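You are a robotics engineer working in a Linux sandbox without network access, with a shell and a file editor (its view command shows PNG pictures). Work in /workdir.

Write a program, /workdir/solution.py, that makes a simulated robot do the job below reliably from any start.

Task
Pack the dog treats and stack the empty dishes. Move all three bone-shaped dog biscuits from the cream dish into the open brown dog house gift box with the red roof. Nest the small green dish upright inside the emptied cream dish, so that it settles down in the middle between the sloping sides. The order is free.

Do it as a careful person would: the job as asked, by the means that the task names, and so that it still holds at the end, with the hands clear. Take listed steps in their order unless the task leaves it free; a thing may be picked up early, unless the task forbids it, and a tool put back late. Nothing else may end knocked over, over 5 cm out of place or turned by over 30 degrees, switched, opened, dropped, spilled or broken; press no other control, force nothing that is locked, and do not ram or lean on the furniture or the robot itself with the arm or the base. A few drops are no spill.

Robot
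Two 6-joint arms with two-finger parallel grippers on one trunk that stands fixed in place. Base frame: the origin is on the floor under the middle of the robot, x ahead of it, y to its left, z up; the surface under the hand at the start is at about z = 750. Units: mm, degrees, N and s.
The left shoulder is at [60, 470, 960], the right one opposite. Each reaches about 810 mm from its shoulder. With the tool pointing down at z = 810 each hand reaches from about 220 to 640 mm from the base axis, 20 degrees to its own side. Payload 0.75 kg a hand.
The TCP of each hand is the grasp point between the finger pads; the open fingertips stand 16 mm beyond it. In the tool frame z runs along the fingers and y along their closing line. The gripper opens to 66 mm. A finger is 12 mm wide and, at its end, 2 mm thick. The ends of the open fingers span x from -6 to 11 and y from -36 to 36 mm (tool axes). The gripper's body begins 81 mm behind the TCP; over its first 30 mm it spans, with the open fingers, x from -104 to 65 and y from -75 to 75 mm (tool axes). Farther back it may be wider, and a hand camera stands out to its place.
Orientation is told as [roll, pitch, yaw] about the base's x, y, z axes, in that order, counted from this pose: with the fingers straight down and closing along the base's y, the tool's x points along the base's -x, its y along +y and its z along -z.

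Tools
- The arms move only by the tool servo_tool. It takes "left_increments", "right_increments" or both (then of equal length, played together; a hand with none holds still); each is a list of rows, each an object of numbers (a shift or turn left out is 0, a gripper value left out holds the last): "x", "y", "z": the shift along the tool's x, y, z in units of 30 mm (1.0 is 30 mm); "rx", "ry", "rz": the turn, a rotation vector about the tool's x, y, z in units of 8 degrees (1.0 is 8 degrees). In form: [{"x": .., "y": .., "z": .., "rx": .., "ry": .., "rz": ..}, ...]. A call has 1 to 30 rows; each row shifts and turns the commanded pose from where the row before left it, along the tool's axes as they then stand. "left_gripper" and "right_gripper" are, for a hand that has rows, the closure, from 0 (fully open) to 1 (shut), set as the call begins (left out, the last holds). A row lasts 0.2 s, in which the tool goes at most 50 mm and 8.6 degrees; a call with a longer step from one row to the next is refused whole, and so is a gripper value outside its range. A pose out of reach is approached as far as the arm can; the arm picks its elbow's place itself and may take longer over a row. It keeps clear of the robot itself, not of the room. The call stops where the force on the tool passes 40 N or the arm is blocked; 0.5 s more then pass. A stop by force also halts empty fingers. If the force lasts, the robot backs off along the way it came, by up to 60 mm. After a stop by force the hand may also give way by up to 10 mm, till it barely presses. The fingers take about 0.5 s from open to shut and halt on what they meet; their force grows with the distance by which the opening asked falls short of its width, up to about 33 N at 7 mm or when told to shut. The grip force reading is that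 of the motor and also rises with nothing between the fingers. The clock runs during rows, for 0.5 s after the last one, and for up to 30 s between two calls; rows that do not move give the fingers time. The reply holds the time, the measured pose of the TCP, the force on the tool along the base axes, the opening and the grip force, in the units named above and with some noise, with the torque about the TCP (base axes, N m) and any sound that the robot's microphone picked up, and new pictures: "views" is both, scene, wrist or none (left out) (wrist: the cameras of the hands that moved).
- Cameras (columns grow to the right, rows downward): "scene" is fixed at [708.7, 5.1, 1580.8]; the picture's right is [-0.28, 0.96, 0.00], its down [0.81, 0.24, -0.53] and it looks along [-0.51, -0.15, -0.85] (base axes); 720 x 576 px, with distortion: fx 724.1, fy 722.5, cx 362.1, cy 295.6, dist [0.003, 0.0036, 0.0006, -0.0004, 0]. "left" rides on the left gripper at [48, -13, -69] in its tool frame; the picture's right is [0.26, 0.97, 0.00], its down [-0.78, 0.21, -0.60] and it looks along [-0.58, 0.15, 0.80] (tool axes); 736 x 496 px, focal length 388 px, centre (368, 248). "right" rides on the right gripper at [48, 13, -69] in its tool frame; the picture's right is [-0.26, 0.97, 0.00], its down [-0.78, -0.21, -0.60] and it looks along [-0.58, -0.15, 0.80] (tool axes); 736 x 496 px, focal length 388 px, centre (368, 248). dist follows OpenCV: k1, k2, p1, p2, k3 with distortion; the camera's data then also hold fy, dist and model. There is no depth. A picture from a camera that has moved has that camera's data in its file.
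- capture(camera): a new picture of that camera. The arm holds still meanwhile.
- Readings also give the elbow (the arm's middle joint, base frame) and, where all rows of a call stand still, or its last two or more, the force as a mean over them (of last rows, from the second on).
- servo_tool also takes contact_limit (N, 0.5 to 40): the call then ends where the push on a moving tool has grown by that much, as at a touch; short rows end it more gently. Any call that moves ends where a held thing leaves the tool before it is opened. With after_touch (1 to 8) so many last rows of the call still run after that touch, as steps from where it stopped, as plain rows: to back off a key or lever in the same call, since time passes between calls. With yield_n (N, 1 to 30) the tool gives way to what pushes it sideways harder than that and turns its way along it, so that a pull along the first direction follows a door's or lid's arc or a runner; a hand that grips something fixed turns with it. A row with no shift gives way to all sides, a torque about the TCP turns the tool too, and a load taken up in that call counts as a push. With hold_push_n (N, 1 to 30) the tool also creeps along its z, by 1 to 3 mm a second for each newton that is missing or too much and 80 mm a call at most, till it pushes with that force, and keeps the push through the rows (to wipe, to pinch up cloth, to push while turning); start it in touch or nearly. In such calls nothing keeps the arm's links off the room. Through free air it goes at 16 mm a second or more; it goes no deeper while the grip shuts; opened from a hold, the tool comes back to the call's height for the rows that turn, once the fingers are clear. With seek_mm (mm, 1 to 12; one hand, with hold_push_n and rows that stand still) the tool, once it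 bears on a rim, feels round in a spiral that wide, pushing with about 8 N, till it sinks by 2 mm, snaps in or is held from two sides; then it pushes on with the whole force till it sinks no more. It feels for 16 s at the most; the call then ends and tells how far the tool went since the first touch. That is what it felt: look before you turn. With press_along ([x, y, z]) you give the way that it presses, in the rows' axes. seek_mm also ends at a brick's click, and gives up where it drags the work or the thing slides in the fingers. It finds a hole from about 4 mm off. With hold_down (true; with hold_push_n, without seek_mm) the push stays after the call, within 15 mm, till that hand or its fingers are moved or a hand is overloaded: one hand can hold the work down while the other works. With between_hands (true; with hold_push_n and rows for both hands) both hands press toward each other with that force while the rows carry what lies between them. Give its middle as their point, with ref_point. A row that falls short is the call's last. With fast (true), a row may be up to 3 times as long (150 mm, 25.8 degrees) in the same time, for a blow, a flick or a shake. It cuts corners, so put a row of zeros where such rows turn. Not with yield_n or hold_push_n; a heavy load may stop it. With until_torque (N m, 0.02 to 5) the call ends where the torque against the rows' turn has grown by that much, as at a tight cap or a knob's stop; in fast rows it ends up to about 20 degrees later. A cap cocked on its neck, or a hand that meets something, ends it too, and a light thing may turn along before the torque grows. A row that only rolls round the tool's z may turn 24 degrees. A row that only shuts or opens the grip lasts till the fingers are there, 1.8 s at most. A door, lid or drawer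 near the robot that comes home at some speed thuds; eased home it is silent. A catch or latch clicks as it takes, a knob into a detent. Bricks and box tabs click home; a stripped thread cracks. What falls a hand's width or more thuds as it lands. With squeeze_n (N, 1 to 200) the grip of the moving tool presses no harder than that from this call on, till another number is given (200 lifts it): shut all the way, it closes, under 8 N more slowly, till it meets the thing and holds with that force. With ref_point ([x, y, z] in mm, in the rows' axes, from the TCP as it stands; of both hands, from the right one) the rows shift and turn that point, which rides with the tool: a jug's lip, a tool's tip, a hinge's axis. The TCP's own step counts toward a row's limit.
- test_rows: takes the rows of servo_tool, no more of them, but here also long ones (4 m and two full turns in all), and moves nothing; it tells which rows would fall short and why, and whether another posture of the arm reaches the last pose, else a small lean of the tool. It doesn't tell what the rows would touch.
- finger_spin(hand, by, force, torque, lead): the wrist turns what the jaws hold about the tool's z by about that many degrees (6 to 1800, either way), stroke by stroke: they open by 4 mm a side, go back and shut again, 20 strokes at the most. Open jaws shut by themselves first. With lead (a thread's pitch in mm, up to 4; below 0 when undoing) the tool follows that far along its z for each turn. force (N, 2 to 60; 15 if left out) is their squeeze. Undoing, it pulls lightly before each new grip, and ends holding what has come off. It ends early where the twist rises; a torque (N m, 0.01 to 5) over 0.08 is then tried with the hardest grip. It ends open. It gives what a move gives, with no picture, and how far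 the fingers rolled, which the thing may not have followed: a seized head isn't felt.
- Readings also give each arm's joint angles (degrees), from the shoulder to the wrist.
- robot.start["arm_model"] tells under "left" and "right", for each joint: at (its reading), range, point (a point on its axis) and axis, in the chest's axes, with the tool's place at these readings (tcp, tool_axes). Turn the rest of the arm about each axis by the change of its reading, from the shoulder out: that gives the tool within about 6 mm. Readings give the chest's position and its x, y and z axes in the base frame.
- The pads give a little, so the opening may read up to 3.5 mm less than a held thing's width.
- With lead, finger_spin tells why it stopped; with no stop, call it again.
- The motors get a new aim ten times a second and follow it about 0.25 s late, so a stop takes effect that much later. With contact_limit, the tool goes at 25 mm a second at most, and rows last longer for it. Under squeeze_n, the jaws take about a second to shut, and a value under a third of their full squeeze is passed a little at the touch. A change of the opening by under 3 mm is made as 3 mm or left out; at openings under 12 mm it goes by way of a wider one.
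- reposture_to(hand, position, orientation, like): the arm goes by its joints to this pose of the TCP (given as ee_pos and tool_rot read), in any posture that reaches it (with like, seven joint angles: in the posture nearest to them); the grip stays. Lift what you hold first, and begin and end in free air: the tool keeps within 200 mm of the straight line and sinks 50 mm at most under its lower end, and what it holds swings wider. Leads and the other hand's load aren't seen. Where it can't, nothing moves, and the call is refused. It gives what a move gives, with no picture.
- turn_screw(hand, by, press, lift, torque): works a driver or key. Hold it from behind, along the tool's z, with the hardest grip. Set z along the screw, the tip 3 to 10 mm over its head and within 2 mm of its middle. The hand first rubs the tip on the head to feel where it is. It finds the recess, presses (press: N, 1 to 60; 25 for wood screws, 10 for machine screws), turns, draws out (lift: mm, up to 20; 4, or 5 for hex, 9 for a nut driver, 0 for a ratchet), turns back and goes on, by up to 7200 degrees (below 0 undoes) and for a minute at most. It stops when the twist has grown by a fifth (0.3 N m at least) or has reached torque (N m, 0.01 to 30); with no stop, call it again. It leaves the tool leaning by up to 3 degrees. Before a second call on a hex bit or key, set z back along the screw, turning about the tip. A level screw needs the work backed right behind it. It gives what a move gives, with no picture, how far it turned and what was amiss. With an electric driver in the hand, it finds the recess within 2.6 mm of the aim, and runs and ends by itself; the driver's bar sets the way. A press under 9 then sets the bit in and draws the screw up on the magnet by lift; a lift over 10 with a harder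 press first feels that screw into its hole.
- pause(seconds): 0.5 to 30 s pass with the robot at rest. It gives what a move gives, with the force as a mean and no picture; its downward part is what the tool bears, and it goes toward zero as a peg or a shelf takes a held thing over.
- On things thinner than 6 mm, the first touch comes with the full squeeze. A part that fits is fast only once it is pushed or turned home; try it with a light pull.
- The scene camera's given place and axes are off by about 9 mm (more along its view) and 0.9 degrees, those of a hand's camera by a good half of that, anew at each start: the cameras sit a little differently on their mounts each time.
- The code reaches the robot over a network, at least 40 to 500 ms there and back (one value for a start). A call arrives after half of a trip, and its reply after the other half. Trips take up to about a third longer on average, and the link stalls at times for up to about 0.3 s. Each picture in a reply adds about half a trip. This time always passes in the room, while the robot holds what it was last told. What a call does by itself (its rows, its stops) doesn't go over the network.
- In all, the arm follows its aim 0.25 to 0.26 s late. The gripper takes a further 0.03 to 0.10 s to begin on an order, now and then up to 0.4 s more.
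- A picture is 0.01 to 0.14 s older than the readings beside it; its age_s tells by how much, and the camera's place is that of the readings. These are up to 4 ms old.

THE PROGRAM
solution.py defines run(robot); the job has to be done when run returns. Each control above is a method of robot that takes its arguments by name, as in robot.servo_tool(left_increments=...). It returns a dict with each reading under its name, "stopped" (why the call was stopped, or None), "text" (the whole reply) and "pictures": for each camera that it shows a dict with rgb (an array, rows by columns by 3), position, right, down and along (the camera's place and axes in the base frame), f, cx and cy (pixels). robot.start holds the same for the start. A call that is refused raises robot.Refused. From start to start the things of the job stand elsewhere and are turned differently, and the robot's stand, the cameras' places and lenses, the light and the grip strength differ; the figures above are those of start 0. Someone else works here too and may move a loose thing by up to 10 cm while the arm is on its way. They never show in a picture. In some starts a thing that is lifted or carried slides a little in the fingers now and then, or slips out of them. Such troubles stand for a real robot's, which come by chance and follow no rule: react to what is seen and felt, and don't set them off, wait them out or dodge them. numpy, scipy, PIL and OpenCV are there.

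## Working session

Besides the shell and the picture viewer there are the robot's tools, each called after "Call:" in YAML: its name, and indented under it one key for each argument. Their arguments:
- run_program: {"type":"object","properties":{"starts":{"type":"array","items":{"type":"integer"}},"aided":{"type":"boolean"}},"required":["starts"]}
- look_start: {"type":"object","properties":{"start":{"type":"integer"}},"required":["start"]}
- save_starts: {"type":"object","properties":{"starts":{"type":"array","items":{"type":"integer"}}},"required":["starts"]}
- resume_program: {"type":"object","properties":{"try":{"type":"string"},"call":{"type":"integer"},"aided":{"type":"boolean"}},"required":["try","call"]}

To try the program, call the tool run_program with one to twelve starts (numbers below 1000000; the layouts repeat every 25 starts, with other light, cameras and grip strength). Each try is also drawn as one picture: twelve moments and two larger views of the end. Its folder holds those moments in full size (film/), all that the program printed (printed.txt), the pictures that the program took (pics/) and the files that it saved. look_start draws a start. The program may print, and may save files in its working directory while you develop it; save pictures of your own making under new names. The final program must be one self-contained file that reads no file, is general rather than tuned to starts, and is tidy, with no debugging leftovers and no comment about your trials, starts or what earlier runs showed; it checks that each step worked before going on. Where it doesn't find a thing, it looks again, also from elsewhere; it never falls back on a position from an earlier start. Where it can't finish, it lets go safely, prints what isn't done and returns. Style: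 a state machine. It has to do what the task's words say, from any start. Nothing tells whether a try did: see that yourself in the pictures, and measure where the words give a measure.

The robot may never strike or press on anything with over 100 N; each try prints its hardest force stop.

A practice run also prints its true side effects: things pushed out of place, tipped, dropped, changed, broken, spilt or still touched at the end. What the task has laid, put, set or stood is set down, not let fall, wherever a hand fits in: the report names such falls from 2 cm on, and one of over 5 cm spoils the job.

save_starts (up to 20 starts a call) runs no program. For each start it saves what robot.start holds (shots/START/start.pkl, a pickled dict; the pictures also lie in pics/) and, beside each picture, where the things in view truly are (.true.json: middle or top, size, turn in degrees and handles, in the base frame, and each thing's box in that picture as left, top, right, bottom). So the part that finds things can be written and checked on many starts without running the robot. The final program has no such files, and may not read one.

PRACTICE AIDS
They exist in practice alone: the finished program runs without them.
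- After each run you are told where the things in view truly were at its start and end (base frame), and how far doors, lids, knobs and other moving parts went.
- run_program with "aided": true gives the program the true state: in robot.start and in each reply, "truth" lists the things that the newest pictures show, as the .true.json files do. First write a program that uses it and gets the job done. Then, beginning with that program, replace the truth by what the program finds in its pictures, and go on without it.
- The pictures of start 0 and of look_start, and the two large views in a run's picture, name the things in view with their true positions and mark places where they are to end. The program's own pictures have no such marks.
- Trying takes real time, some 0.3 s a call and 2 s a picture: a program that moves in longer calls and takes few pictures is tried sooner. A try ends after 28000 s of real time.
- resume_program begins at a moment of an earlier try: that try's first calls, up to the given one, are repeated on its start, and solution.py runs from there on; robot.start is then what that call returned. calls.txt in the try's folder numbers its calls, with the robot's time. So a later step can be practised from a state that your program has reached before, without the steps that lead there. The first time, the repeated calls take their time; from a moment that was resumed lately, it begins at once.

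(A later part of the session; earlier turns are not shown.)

View /tmp/m0.png

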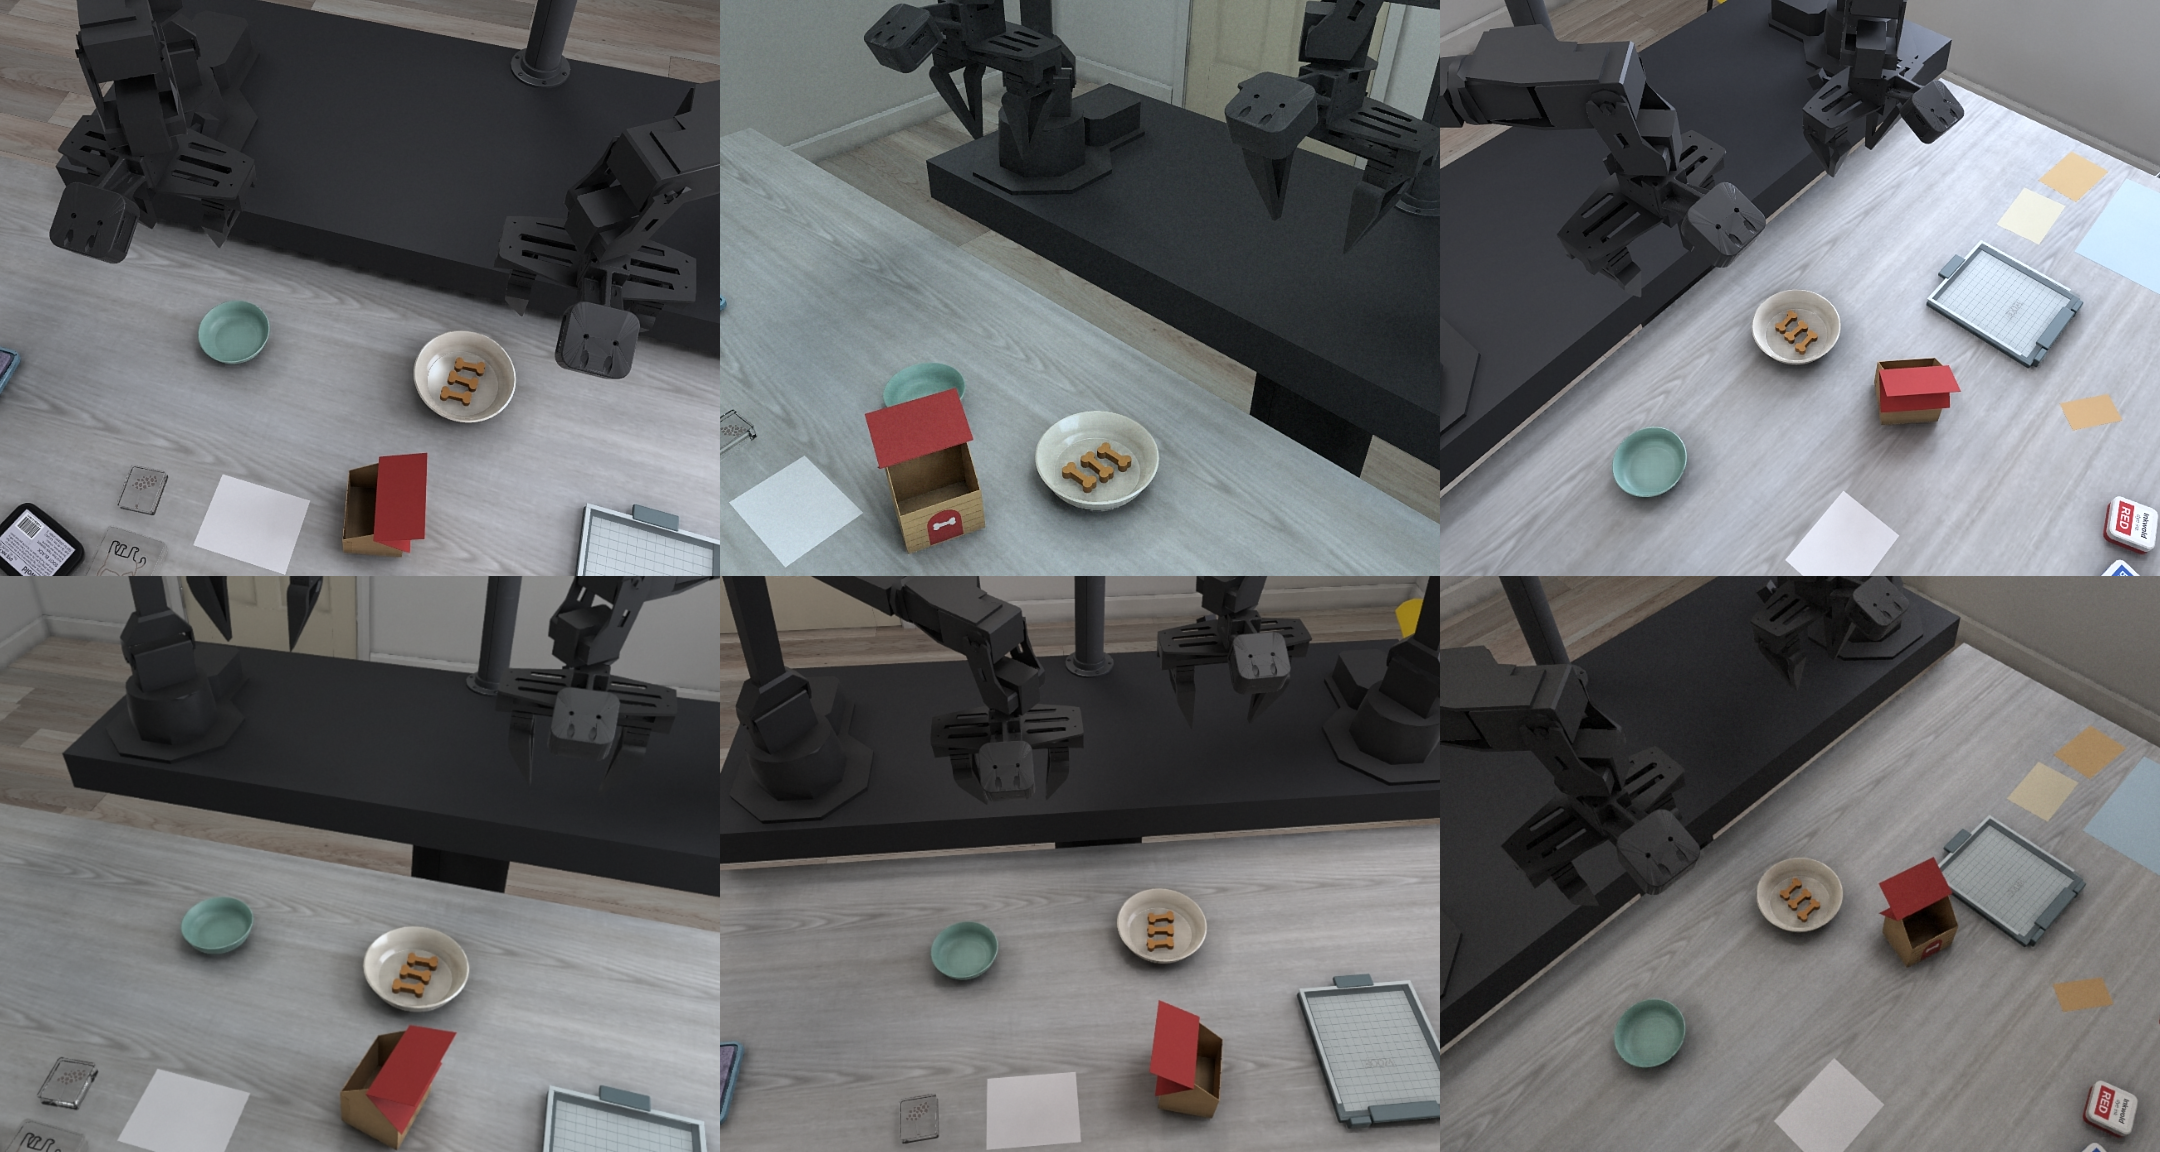

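View /tmp/m6.png

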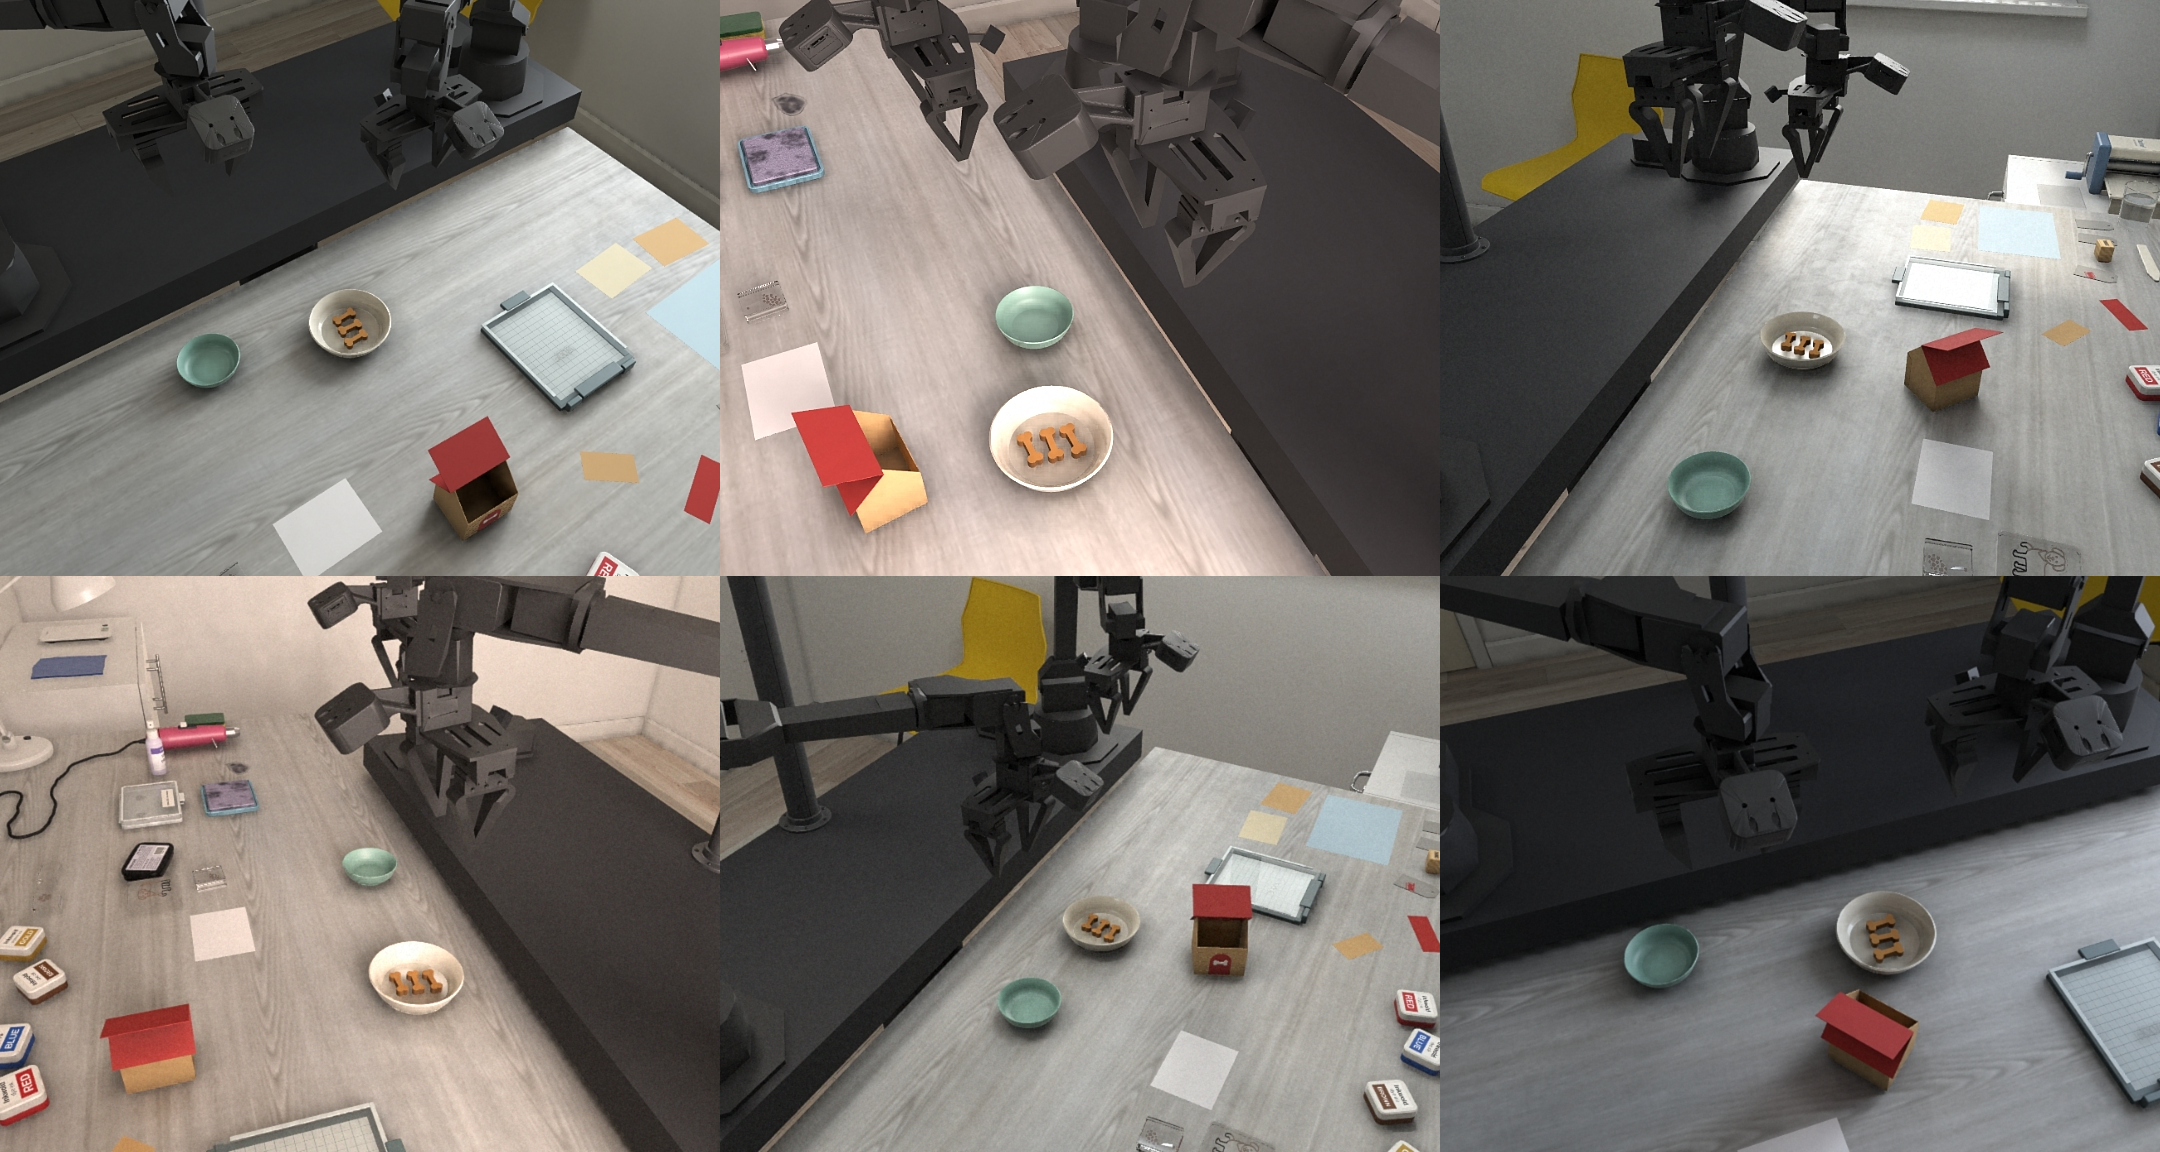

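View /tmp/m12.png

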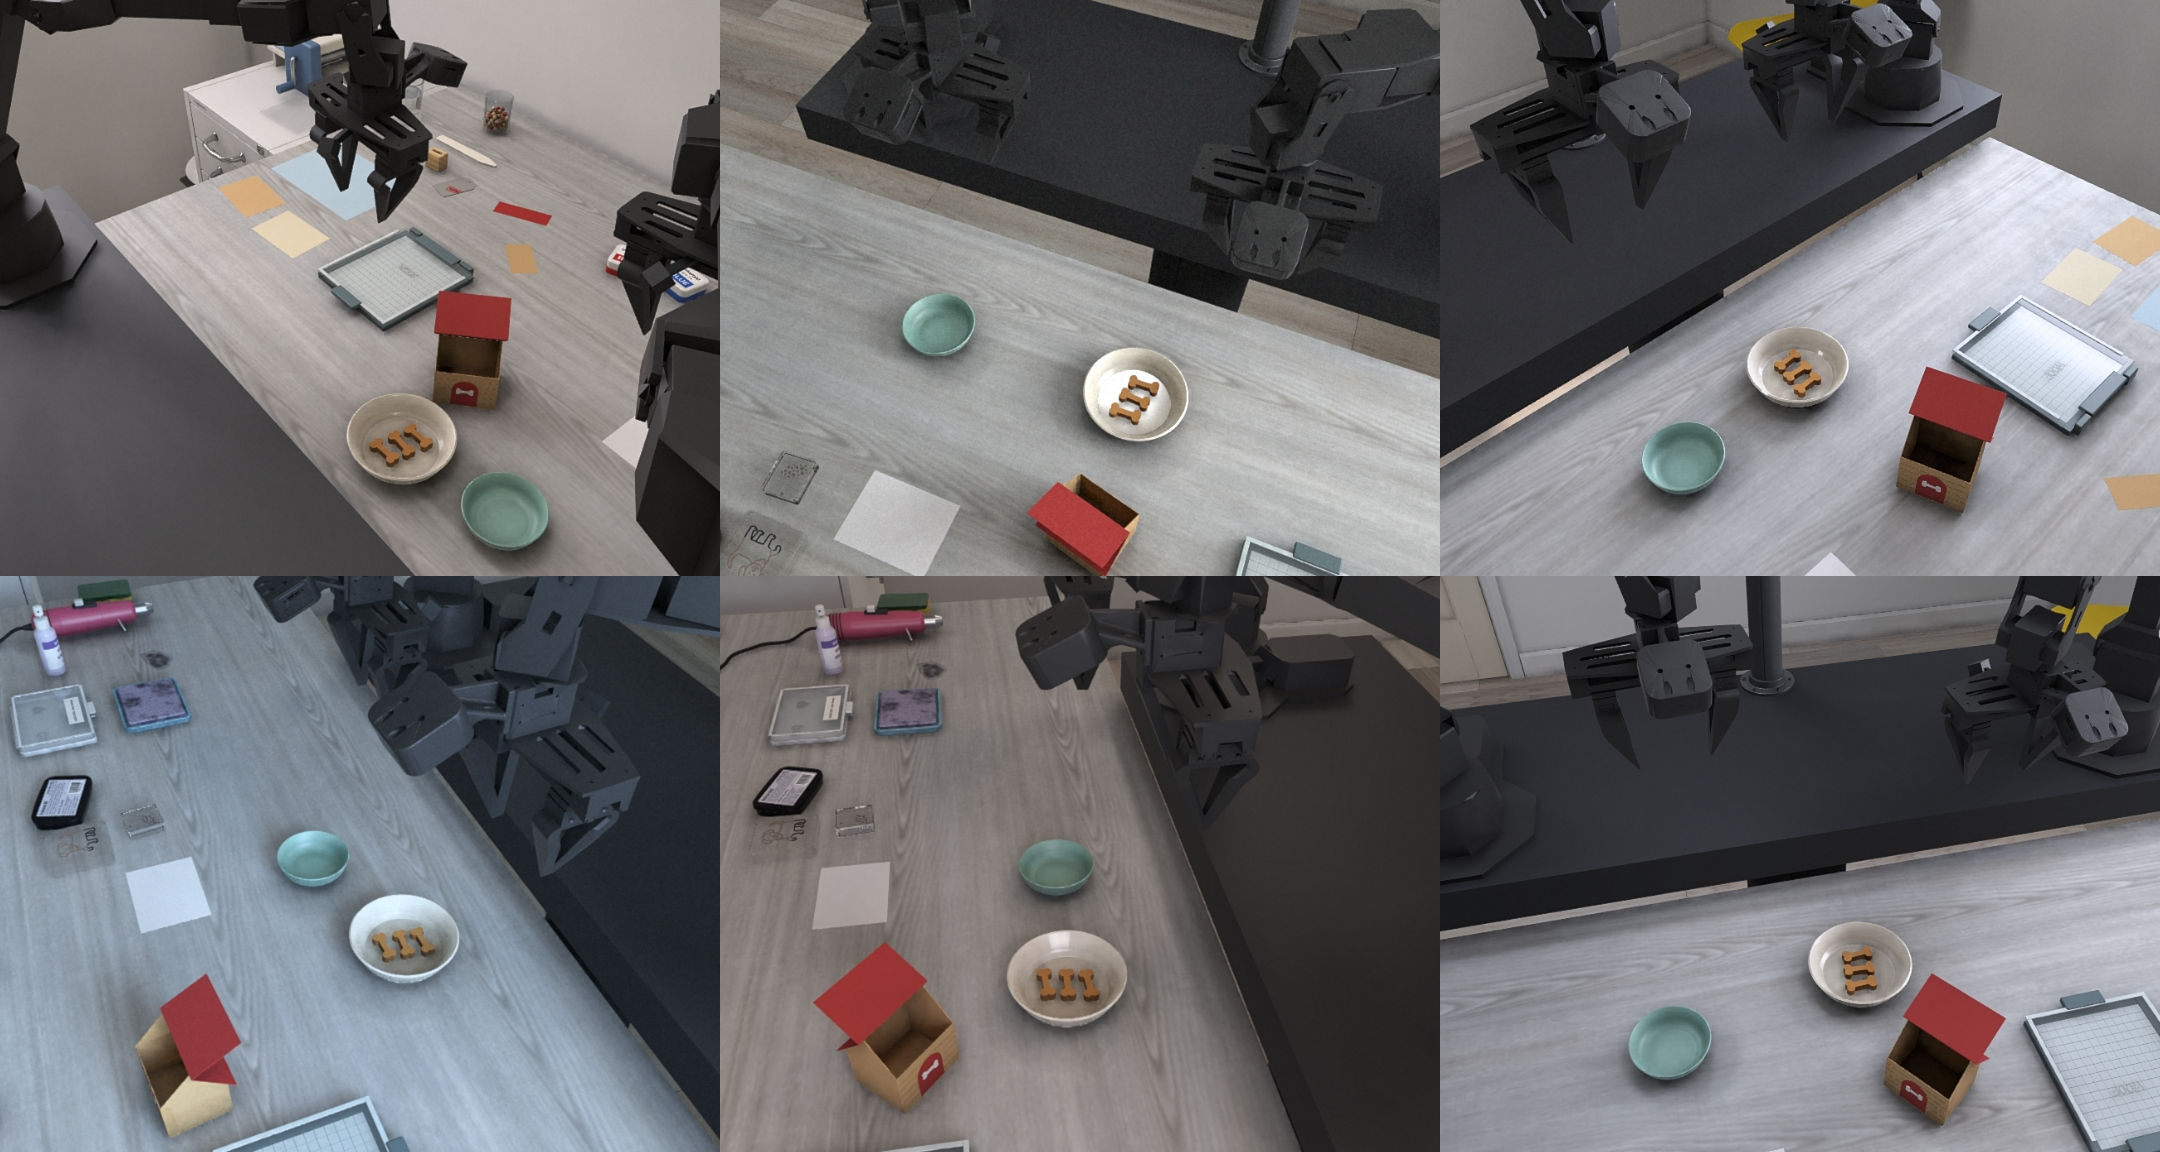

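```bash
cd /workdir; python3 - <<'E'
import pickle,numpy as np,cv2,json
tiles=[]
for s in [1,2,3,4,7,8,9,10,12,14,15,16,17,21,22,23,24,25]:
    im=pickle.load(open(f'/workdir/shots/{s}/start.pkl','rb'))['pictures']['scene']['rgb']
    t=json.load(open(f'shots/{s}/pics/000_scene.true.json'))['things']
    b=[o for o in t if o['name']=='dog house gift box'][0]['box']
    cx,cy=(b[0]+b[2])//2,(b[1]+b[3])//2-12
    p=cv2.copyMakeBorder(im,100,100,100,100,cv2.BORDER_CONSTANT)
    c=p[cy+100-90:cy+100+90,cx+100-90:cx+100+90]
    c=cv2.resize(c,None,fx=1.8,fy=1.8,interpolation=cv2.INTER_CUBIC)
    cv2.putText(c,str(s),(5,20),0,0.7,(255,255,0),2)
    tiles.append(c)
m=np.vstack([np.hstack(tiles[i:i+6]) for i in range(0,18,6)])
cv2.imwrite('/tmp/a.png',m[...,::-1])
tiles=[]
for s,(x,y) in {7:(400,0),9:(280,60),8:(130,0),12:(240,20),1:(440,30),17:(80,20)}.items():
    im=pickle.load(open(f'/workdir/shots/{s}/start.pkl','rb'))['pictures']['scene']['rgb']
    if s==7: x,y=260,20
    c=im[y:y+280,x:x+280]
    c=(255*(c/255.)**0.6).astype(np.uint8)
    tiles.append(cv2.resize(c,(600,600),interpolation=cv2.INTER_CUBIC))
m=np.vstack([np.hstack(tiles[i:i+3]) for i in range(0,6,3)])
cv2.imwrite('/tmp/b.png',m[...,::-1])
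E
```

```text
(no output)
```

View /tmp/a.png

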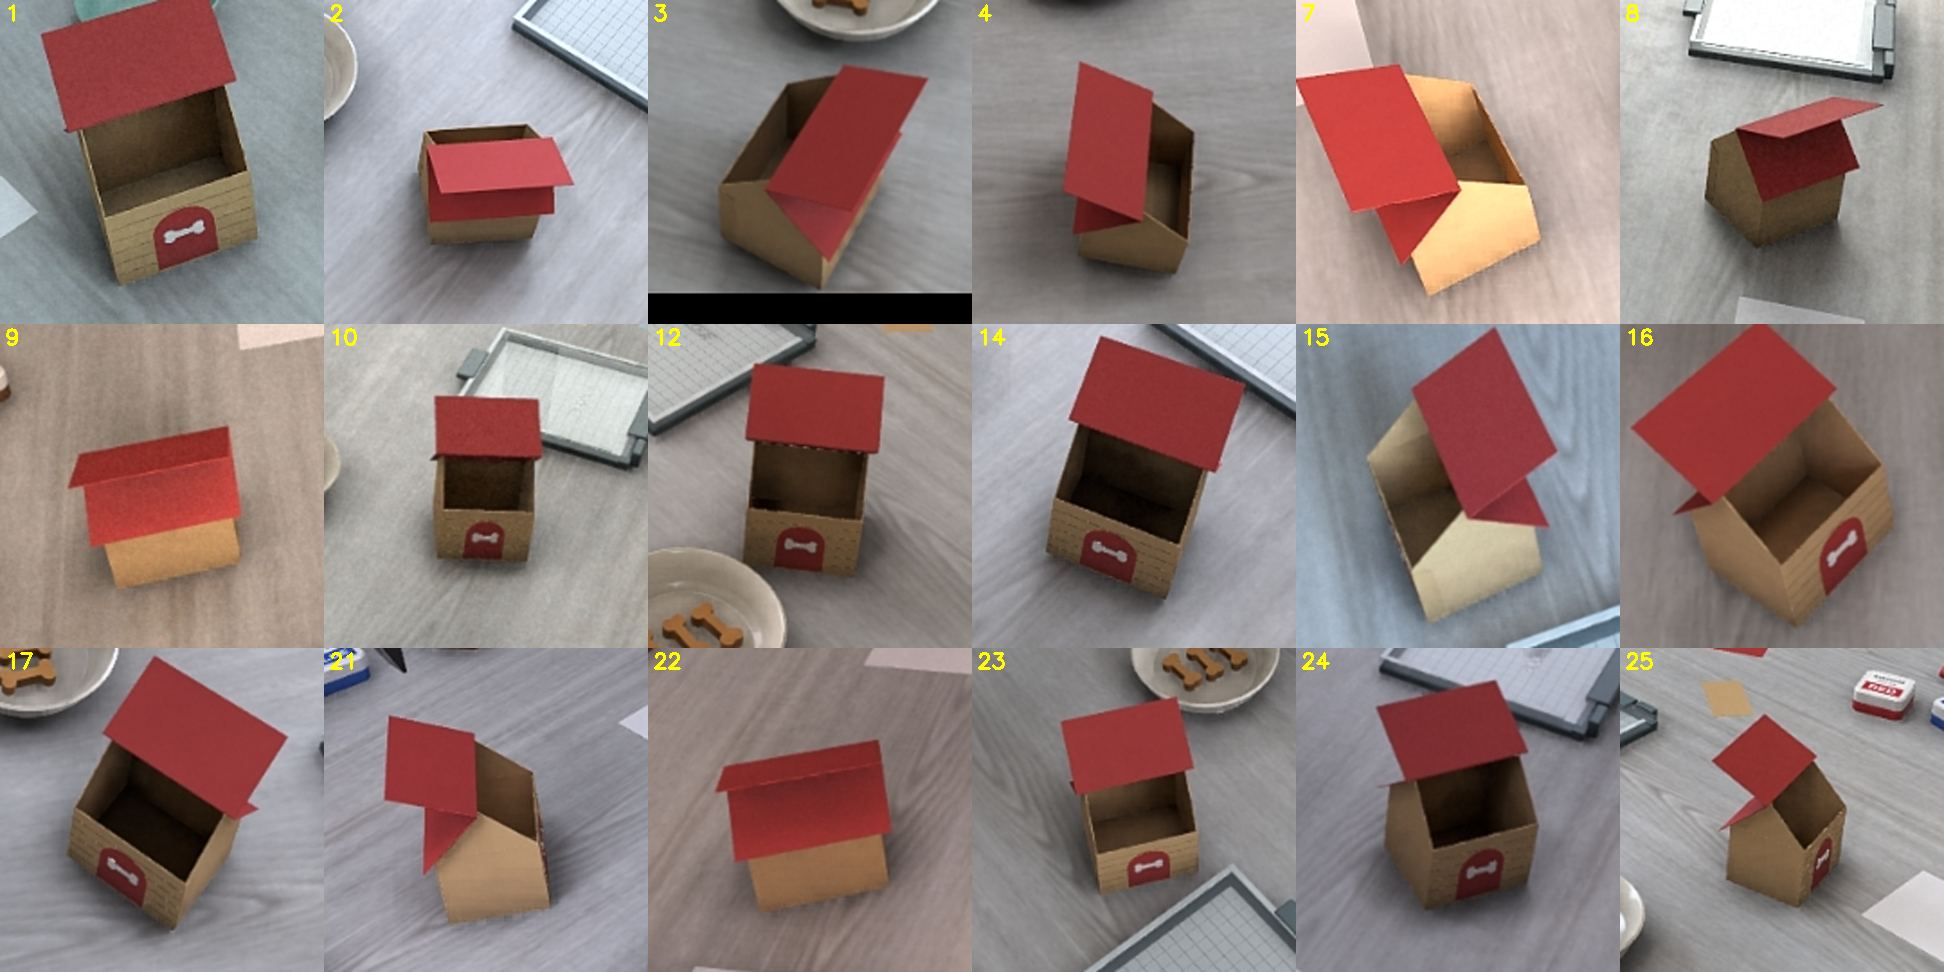

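View /tmp/b.png

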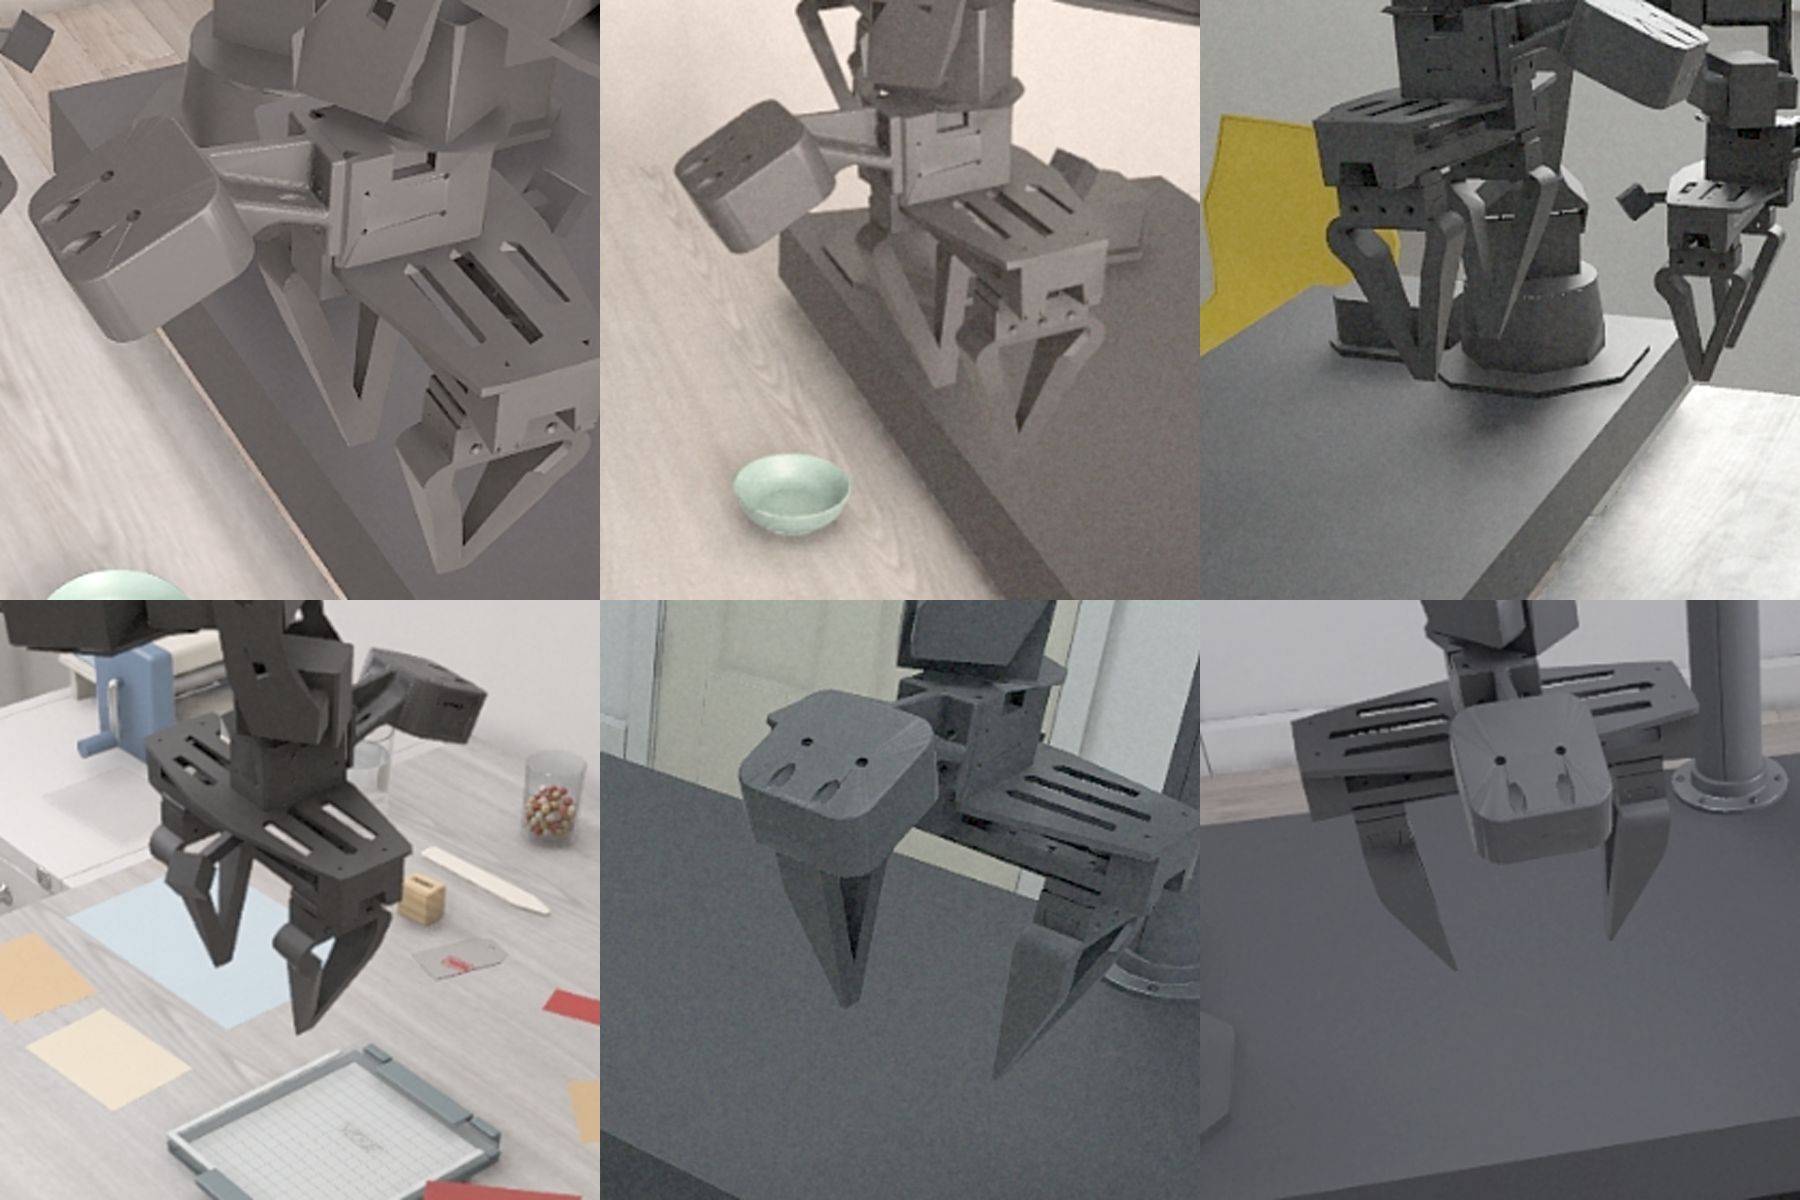

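```bash
mkdir -p /workdir/dev; cd /workdir; cat > dev/exp_base.py <<'E'
import numpy as np, pickle, time
from scipy.spatial.transform import Rotation as Rot
R0=np.diag([-1.,1,-1])
def rpy2R(r): return Rot.from_euler('xyz',r,degrees=True).as_matrix()@R0
def R2rpy(R): return Rot.from_matrix(R@R0).as_euler('xyz',degrees=True)
def rv(v): return Rot.from_rotvec(v,degrees=True).as_matrix()
def vec(R): return Rot.from_matrix(R).as_rotvec(degrees=True)
np.set_printoptions(precision=1,suppress=True,linewidth=200)
LOG=[]
class Arm:
    def __init__(s,robot,h):
        s.r=robot;s.h=h;s.read(robot.start);s.cp=s.p.copy();s.cR=s.R.copy()
    def read(s,o):
        s.o=o;s.p=np.array(o[s.h+'_ee_pos']);s.R=rpy2R(o[s.h+'_tool_rot']);s.f=np.array(o[s.h+'_wrist_force']);s.q=np.array(o[s.h+'_joint angles'])
    def rows(s,p,R,step=25,turn=6):
        n=int(max(1,np.ceil(np.linalg.norm(p-s.cp)/step),np.ceil(np.linalg.norm(vec(s.cR.T@R))/turn)))
        w=vec(s.cR.T@R)/n;d=(p-s.cp)/n;Rk=s.cR;out=[]
        for i in range(n):
            t=Rk.T@d/30
            out.append(dict(x=t[0],y=t[1],z=t[2],rx=w[0]/8,ry=w[1]/8,rz=w[2]/8));Rk=Rk@rv(w)
        return [{k:float(v) for k,v in r.items()} for r in out]
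    def go(s,p,R=None,step=25,turn=6,grip=None,still=0,tag='',**kw):
        p=np.array(p,float);R=s.cR if R is None else R
        rows=s.rows(p,R,step,turn)+[{}]*still
        if grip is not None: kw[s.h+'_gripper']=grip
        views=kw.pop('views',None)
        for i in range(0,len(rows),30):
            k=dict(kw)
            if views and i+30>=len(rows): k['views']=views
            o=s.r.servo_tool(**{s.h+'_increments':rows[i:i+30]},**k)
            if o['stopped']: break
        s.read(o);s.cp=p;s.cR=R
        print(f"{tag} {s.h} t={o['time_s']} cmd",p,'err',s.p-p,'rot',vec(s.R@R.T),'F',s.f,'open',o[s.h+'_opening'],o[s.h+'_grasp_force'],'q',s.q,o['stopped'])
        LOG.append(dict(tag=tag,h=s.h,cp=p,cR=R,o=o))
        return o
def save(): pickle.dump(LOG,open('log.pkl','wb'))
E
cat > dev/e1.py <<'E'
def run(robot):
    print(robot.start.keys()); LOG.append(dict(tag='start',o=robot.start))
    a=Arm(robot,'right'); b=Arm(robot,'left')
    b.go([300,300,1050],R0)
    o=a.go(a.cp,R0,views='both'); print(o['text']); print(o.keys()); print(str(o['truth'])[:600])
    a.go([330,-150,950],views='wrist')
    a.go([330,-150,950],still=5)
    for i in range(6): a.go([330+2*i+2,-150,950])
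    for i in range(6): a.go([342-2*i-2,-150,950])
    for i in range(6): a.go([330,-150,950+2*i+2])
    for i in range(6): a.go([330,-150,962-2*i-2])
    for i in range(6): a.go([330,-150+2*i+2,950])
    for i in range(6): a.go([330,-138-2*i-2,950])
    a.go([300,0,900],views='both')
    a.go([300,0,850],views='both',grip=0.3)
    a.go([300,0,810],views='both',grip=0.6)
    a.go([300,0,810],views='both',grip=0.8,still=3)
    a.go([300,0,810],views='both',grip=1.0,still=3)
    a.go([300,0,950],views='both',grip=0)
    a.go([440,-70,950],rpy2R([0,-20,45]),views='both')
    o=a.go([560,0,950],rpy2R([0,0,45]),views='both'); print(o['text'])
    o=a.go([440,-70,950],rpy2R([0,0,45]),views='both'); print(o['text'])
    print(robot.test_rows(right_increments=[dict(x=-10)]))
    save()
E
cat dev/exp_base.py dev/e1.py > solution.py
```

```text
(no output)
```

Call:
run_program:
  starts: [0]
  aided: true

```text
start 0: the program ran to its end; ended at 55 s after 50 calls; force stops 0; side effects: none; picture: runs/003_start0/film.png
truly, at the start (base frame, mm): dog biscuit middle [278.0, 4.0, 761.0], turned -87.0 degrees; dog house gift box middle [491.0, -55.0, 794.0], turned 12.0 degrees; dog biscuit middle [300.0, 0.0, 761.0], turned -94.0 degrees; dog biscuit middle [322.0, -4.0, 761.0], turned -88.0 degrees; bead dish middle [321.0, -293.0, 765.0], turned -139.0 degrees; treat dish middle [300.0, 0.0, 766.0], turned -90.0 degrees; gift box roof middle [487.0, -34.0, 850.0], turned to 200.0 degrees (shut 0.0, open 200.0); small acrylic block middle [536.0, -320.0, 762.0], turned -85.0 degrees; stamping platform lid middle [495.0, 240.0, 764.0], turned to -0.3 degrees (shut 0.0, open 180.0); stamping platform middle [499.0, 240.0, 759.0], turned -90.0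 degrees; woof word stamp middle [515.0, 235.0, 760.0], turned 90.0 degrees; white card scrap middle [533.0, -190.0, 750.0], its own corners [[491.0, -135.0, 750.0], [491.0, -243.0, 750.0], [575.0, -244.0, 750.0], [575.0, -136.0, 750.0]], 100% lying open; dog stamp middle [622.0, -302.0, 769.0], turned -90.0 degrees; large acrylic block middle [623.0, -303.0, 758.0], turned 90.0 degrees; black ink pad middle [629.0, -404.0, 760.0], turned -109.0 degrees; black ink pad lid middle [629.0, -404.0, 755.0], turned -109.0 degrees
truly, at the end (base frame, mm): dog biscuit middle [278.0, 4.0, 761.0], turned -87.0 degrees; dog house gift box middle [491.0, -55.0, 794.0], turned 12.0 degrees; dog biscuit middle [300.0, 0.0, 761.0], turned -94.0 degrees; dog biscuit middle [322.0, -4.0, 761.0], turned -88.0 degrees; bead dish middle [321.0, -293.0, 765.0], turned -139.0 degrees; treat dish middle [300.0, 0.0, 766.0], turned -90.0 degrees; gift box roof middle [487.0, -34.0, 850.0], turned to 200.0 degrees (shut 0.0, open 200.0); white card scrap middle [533.0, -190.0, 750.0], its own corners [[491.0, -135.0, 750.0], [491.0, -243.0, 750.0], [575.0, -244.0, 750.0], [575.0, -136.0, 750.0]], 100% lying open; small acrylic block middle [536.0, -320.0, 762.0], turned -85.0 degrees; dog stamp middle [622.0, -302.0, 769.0], turned -90.0 degrees; large acrylic block middle [623.0, -303.0, 758.0], turned 90.0 degrees; stamping platform lid middle [495.0, 240.0, 764.0], turned to -0.3 degrees (shut 0.0, open 180.0); cream card middle [440.0, 430.0, 750.0], its own corners [[400.0, 480.0, 750.0], [407.0, 375.0, 750.0], [481.0, 380.0, 750.0], [473.0, 485.0, 750.0]], 100% lying open; stamping platform middle [499.0, 240.0, 759.0], turned -90.0 degrees; woof word stamp middle [515.0, 235.0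, 760.0], turned 90.0 degrees; black ink pad middle [629.0, -404.0, 760.0], turned -109.0 degrees
truly, parts that move: gift box roof turns from 0 (shut) to 200 (open) degrees: 200 at the start, 200 to 200 on the way, 200 at the end; stamping platform lid turns from 0 (shut) to 180 (open) degrees: -0.3 at the start, -0.3 to -0.3 on the way, -0.3 at the end
cuit', 'centre': [300.0, 0.0, 761.0], 'size': [37.0, 16.0, 9.0], 'yaw': -94.0, 'tilt': 0, 'foot_top_z': [757.0, 766.0]}, {'name': 'dog biscuit', 'centre': [322.0, -4.0, 761.0], 'size': [37.0, 16.0, 9.0], 'yaw': -88.0, 'tilt': 0, 'foot_top_z': [757.0, 766.0]}, {'name': 'bead dish', 'centre': [321.0, -293.0, 765.0], 'size': [90.0, 88.0, 29.0], 'yaw': -139.0, 'tilt': 0, 'foot_top_z': [750.0, 779.0]}, {'name': 'treat dish', 'centre': [300.0, 0.0, 766.0], 'size': [124.0, 121.0, 32.0], 'yaw': -90.0, 'tilt': 0, 'foot_top_z': [750.0, 782.0]}, {'name': 'gift box roof', 'centre': [487.0, -34.0, 850.0], 'handles': [[482.0, -13.0, 860.0]], 'moves': 'turns', 'axis': [-0.98, -0.21, 0.0], 'pivot': [492.0, -58.0, 838.0], 'now': 200.0, 'shut_open': [0.0, 200.0]}, {'name': 'white card scrap', 'centre': [533.0, -190.0, 750.0], 'corners': [[575.0, -244.0, 750.0], [575.0, -136.0, 750.0], [491.0, -135.0, 750.0], [491.0, -243.0, 750.0]], 'top_z': 750.0, 'own_corners': [[491.0, -135.0, 750.0], [491.0, -243.0, 750.0], [575.0, -244.0, 750.0], [575.0, -136.0, 750.0]], 'lies_open': 1.0}, {'name': 'small acrylic block', 'centre': [536.0, -320.0, 762.0], 'size': [42.0, 48.0, 17.0], 'yaw': -85.0, 'tilt': 0, 'foot_top_z': [753.0, 770.0]}, {'name': 'dog stamp', 'centre': [622.0, -302.0, 769.0], 'size': [49.0, 54.0, 3.0], 'yaw': -90.0, 'tilt': 0, 'foot_top_z': [767.0, 770.0]}, {'name': 'large acrylic block', 'centre': [623.0, -303.0, 758.0], 'size':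 [71.0, 81.0, 17.0], 'yaw': 90.0, 'tilt': 180, 'foot_top_z': [750.0, 767.0]}, {'name': 'stamping platform lid', 'centre': [495.0, 240.0, 764.0], 'handles': [[402.0, 240.0, 765.0]], 'moves': 'turns', 'axis': [0.0, 1.0, 0.0], 'pivot': [584.0, 240.0, 764.0], 'now': -0.3, 'shut_open': [0.0, 180.0]}, {'name': 'cream card', 'centre': [440.0, 430.0, 750.0], 'corners': [[481.0, 380.0, 750.0], [473.0, 485.0, 750.0], [400.0, 480.0, 750.0], [407.0, 375.0, 750.0]], 'top_z': 750.0, 'own_corners': [[400.0, 480.0, 750.0], [407.0, 375.0, 750.0], [481.0, 380.0, 750.0], [473.0, 485.0, 750.0]], 'lies_open': 1.0}, {'name': 'stamping platform', 'centre': [499.0, 240.0, 759.0], 'size': [150.0, 178.0, 17.0], 'yaw': -90.0, 'tilt': 0, 'foot_top_z': [750.0, 767.0]}, {'name': 'woof word stamp', 'centre': [515.0, 235.0, 760.0], 'size': [38.0, 14.0, 3.0], 'yaw': 90.0, 'tilt': 180, 'foot_top_z': [758.0, 761.0]}, {'name': 'black ink pad', 'centre': [629.0, -404.0, 760.0], 'size': [100.0, 69.0, 15.0], 'yaw': -109.0, 'tilt': 180, 'foot_top_z': [753.0, 768.0]}], 'pictures': {}}
```

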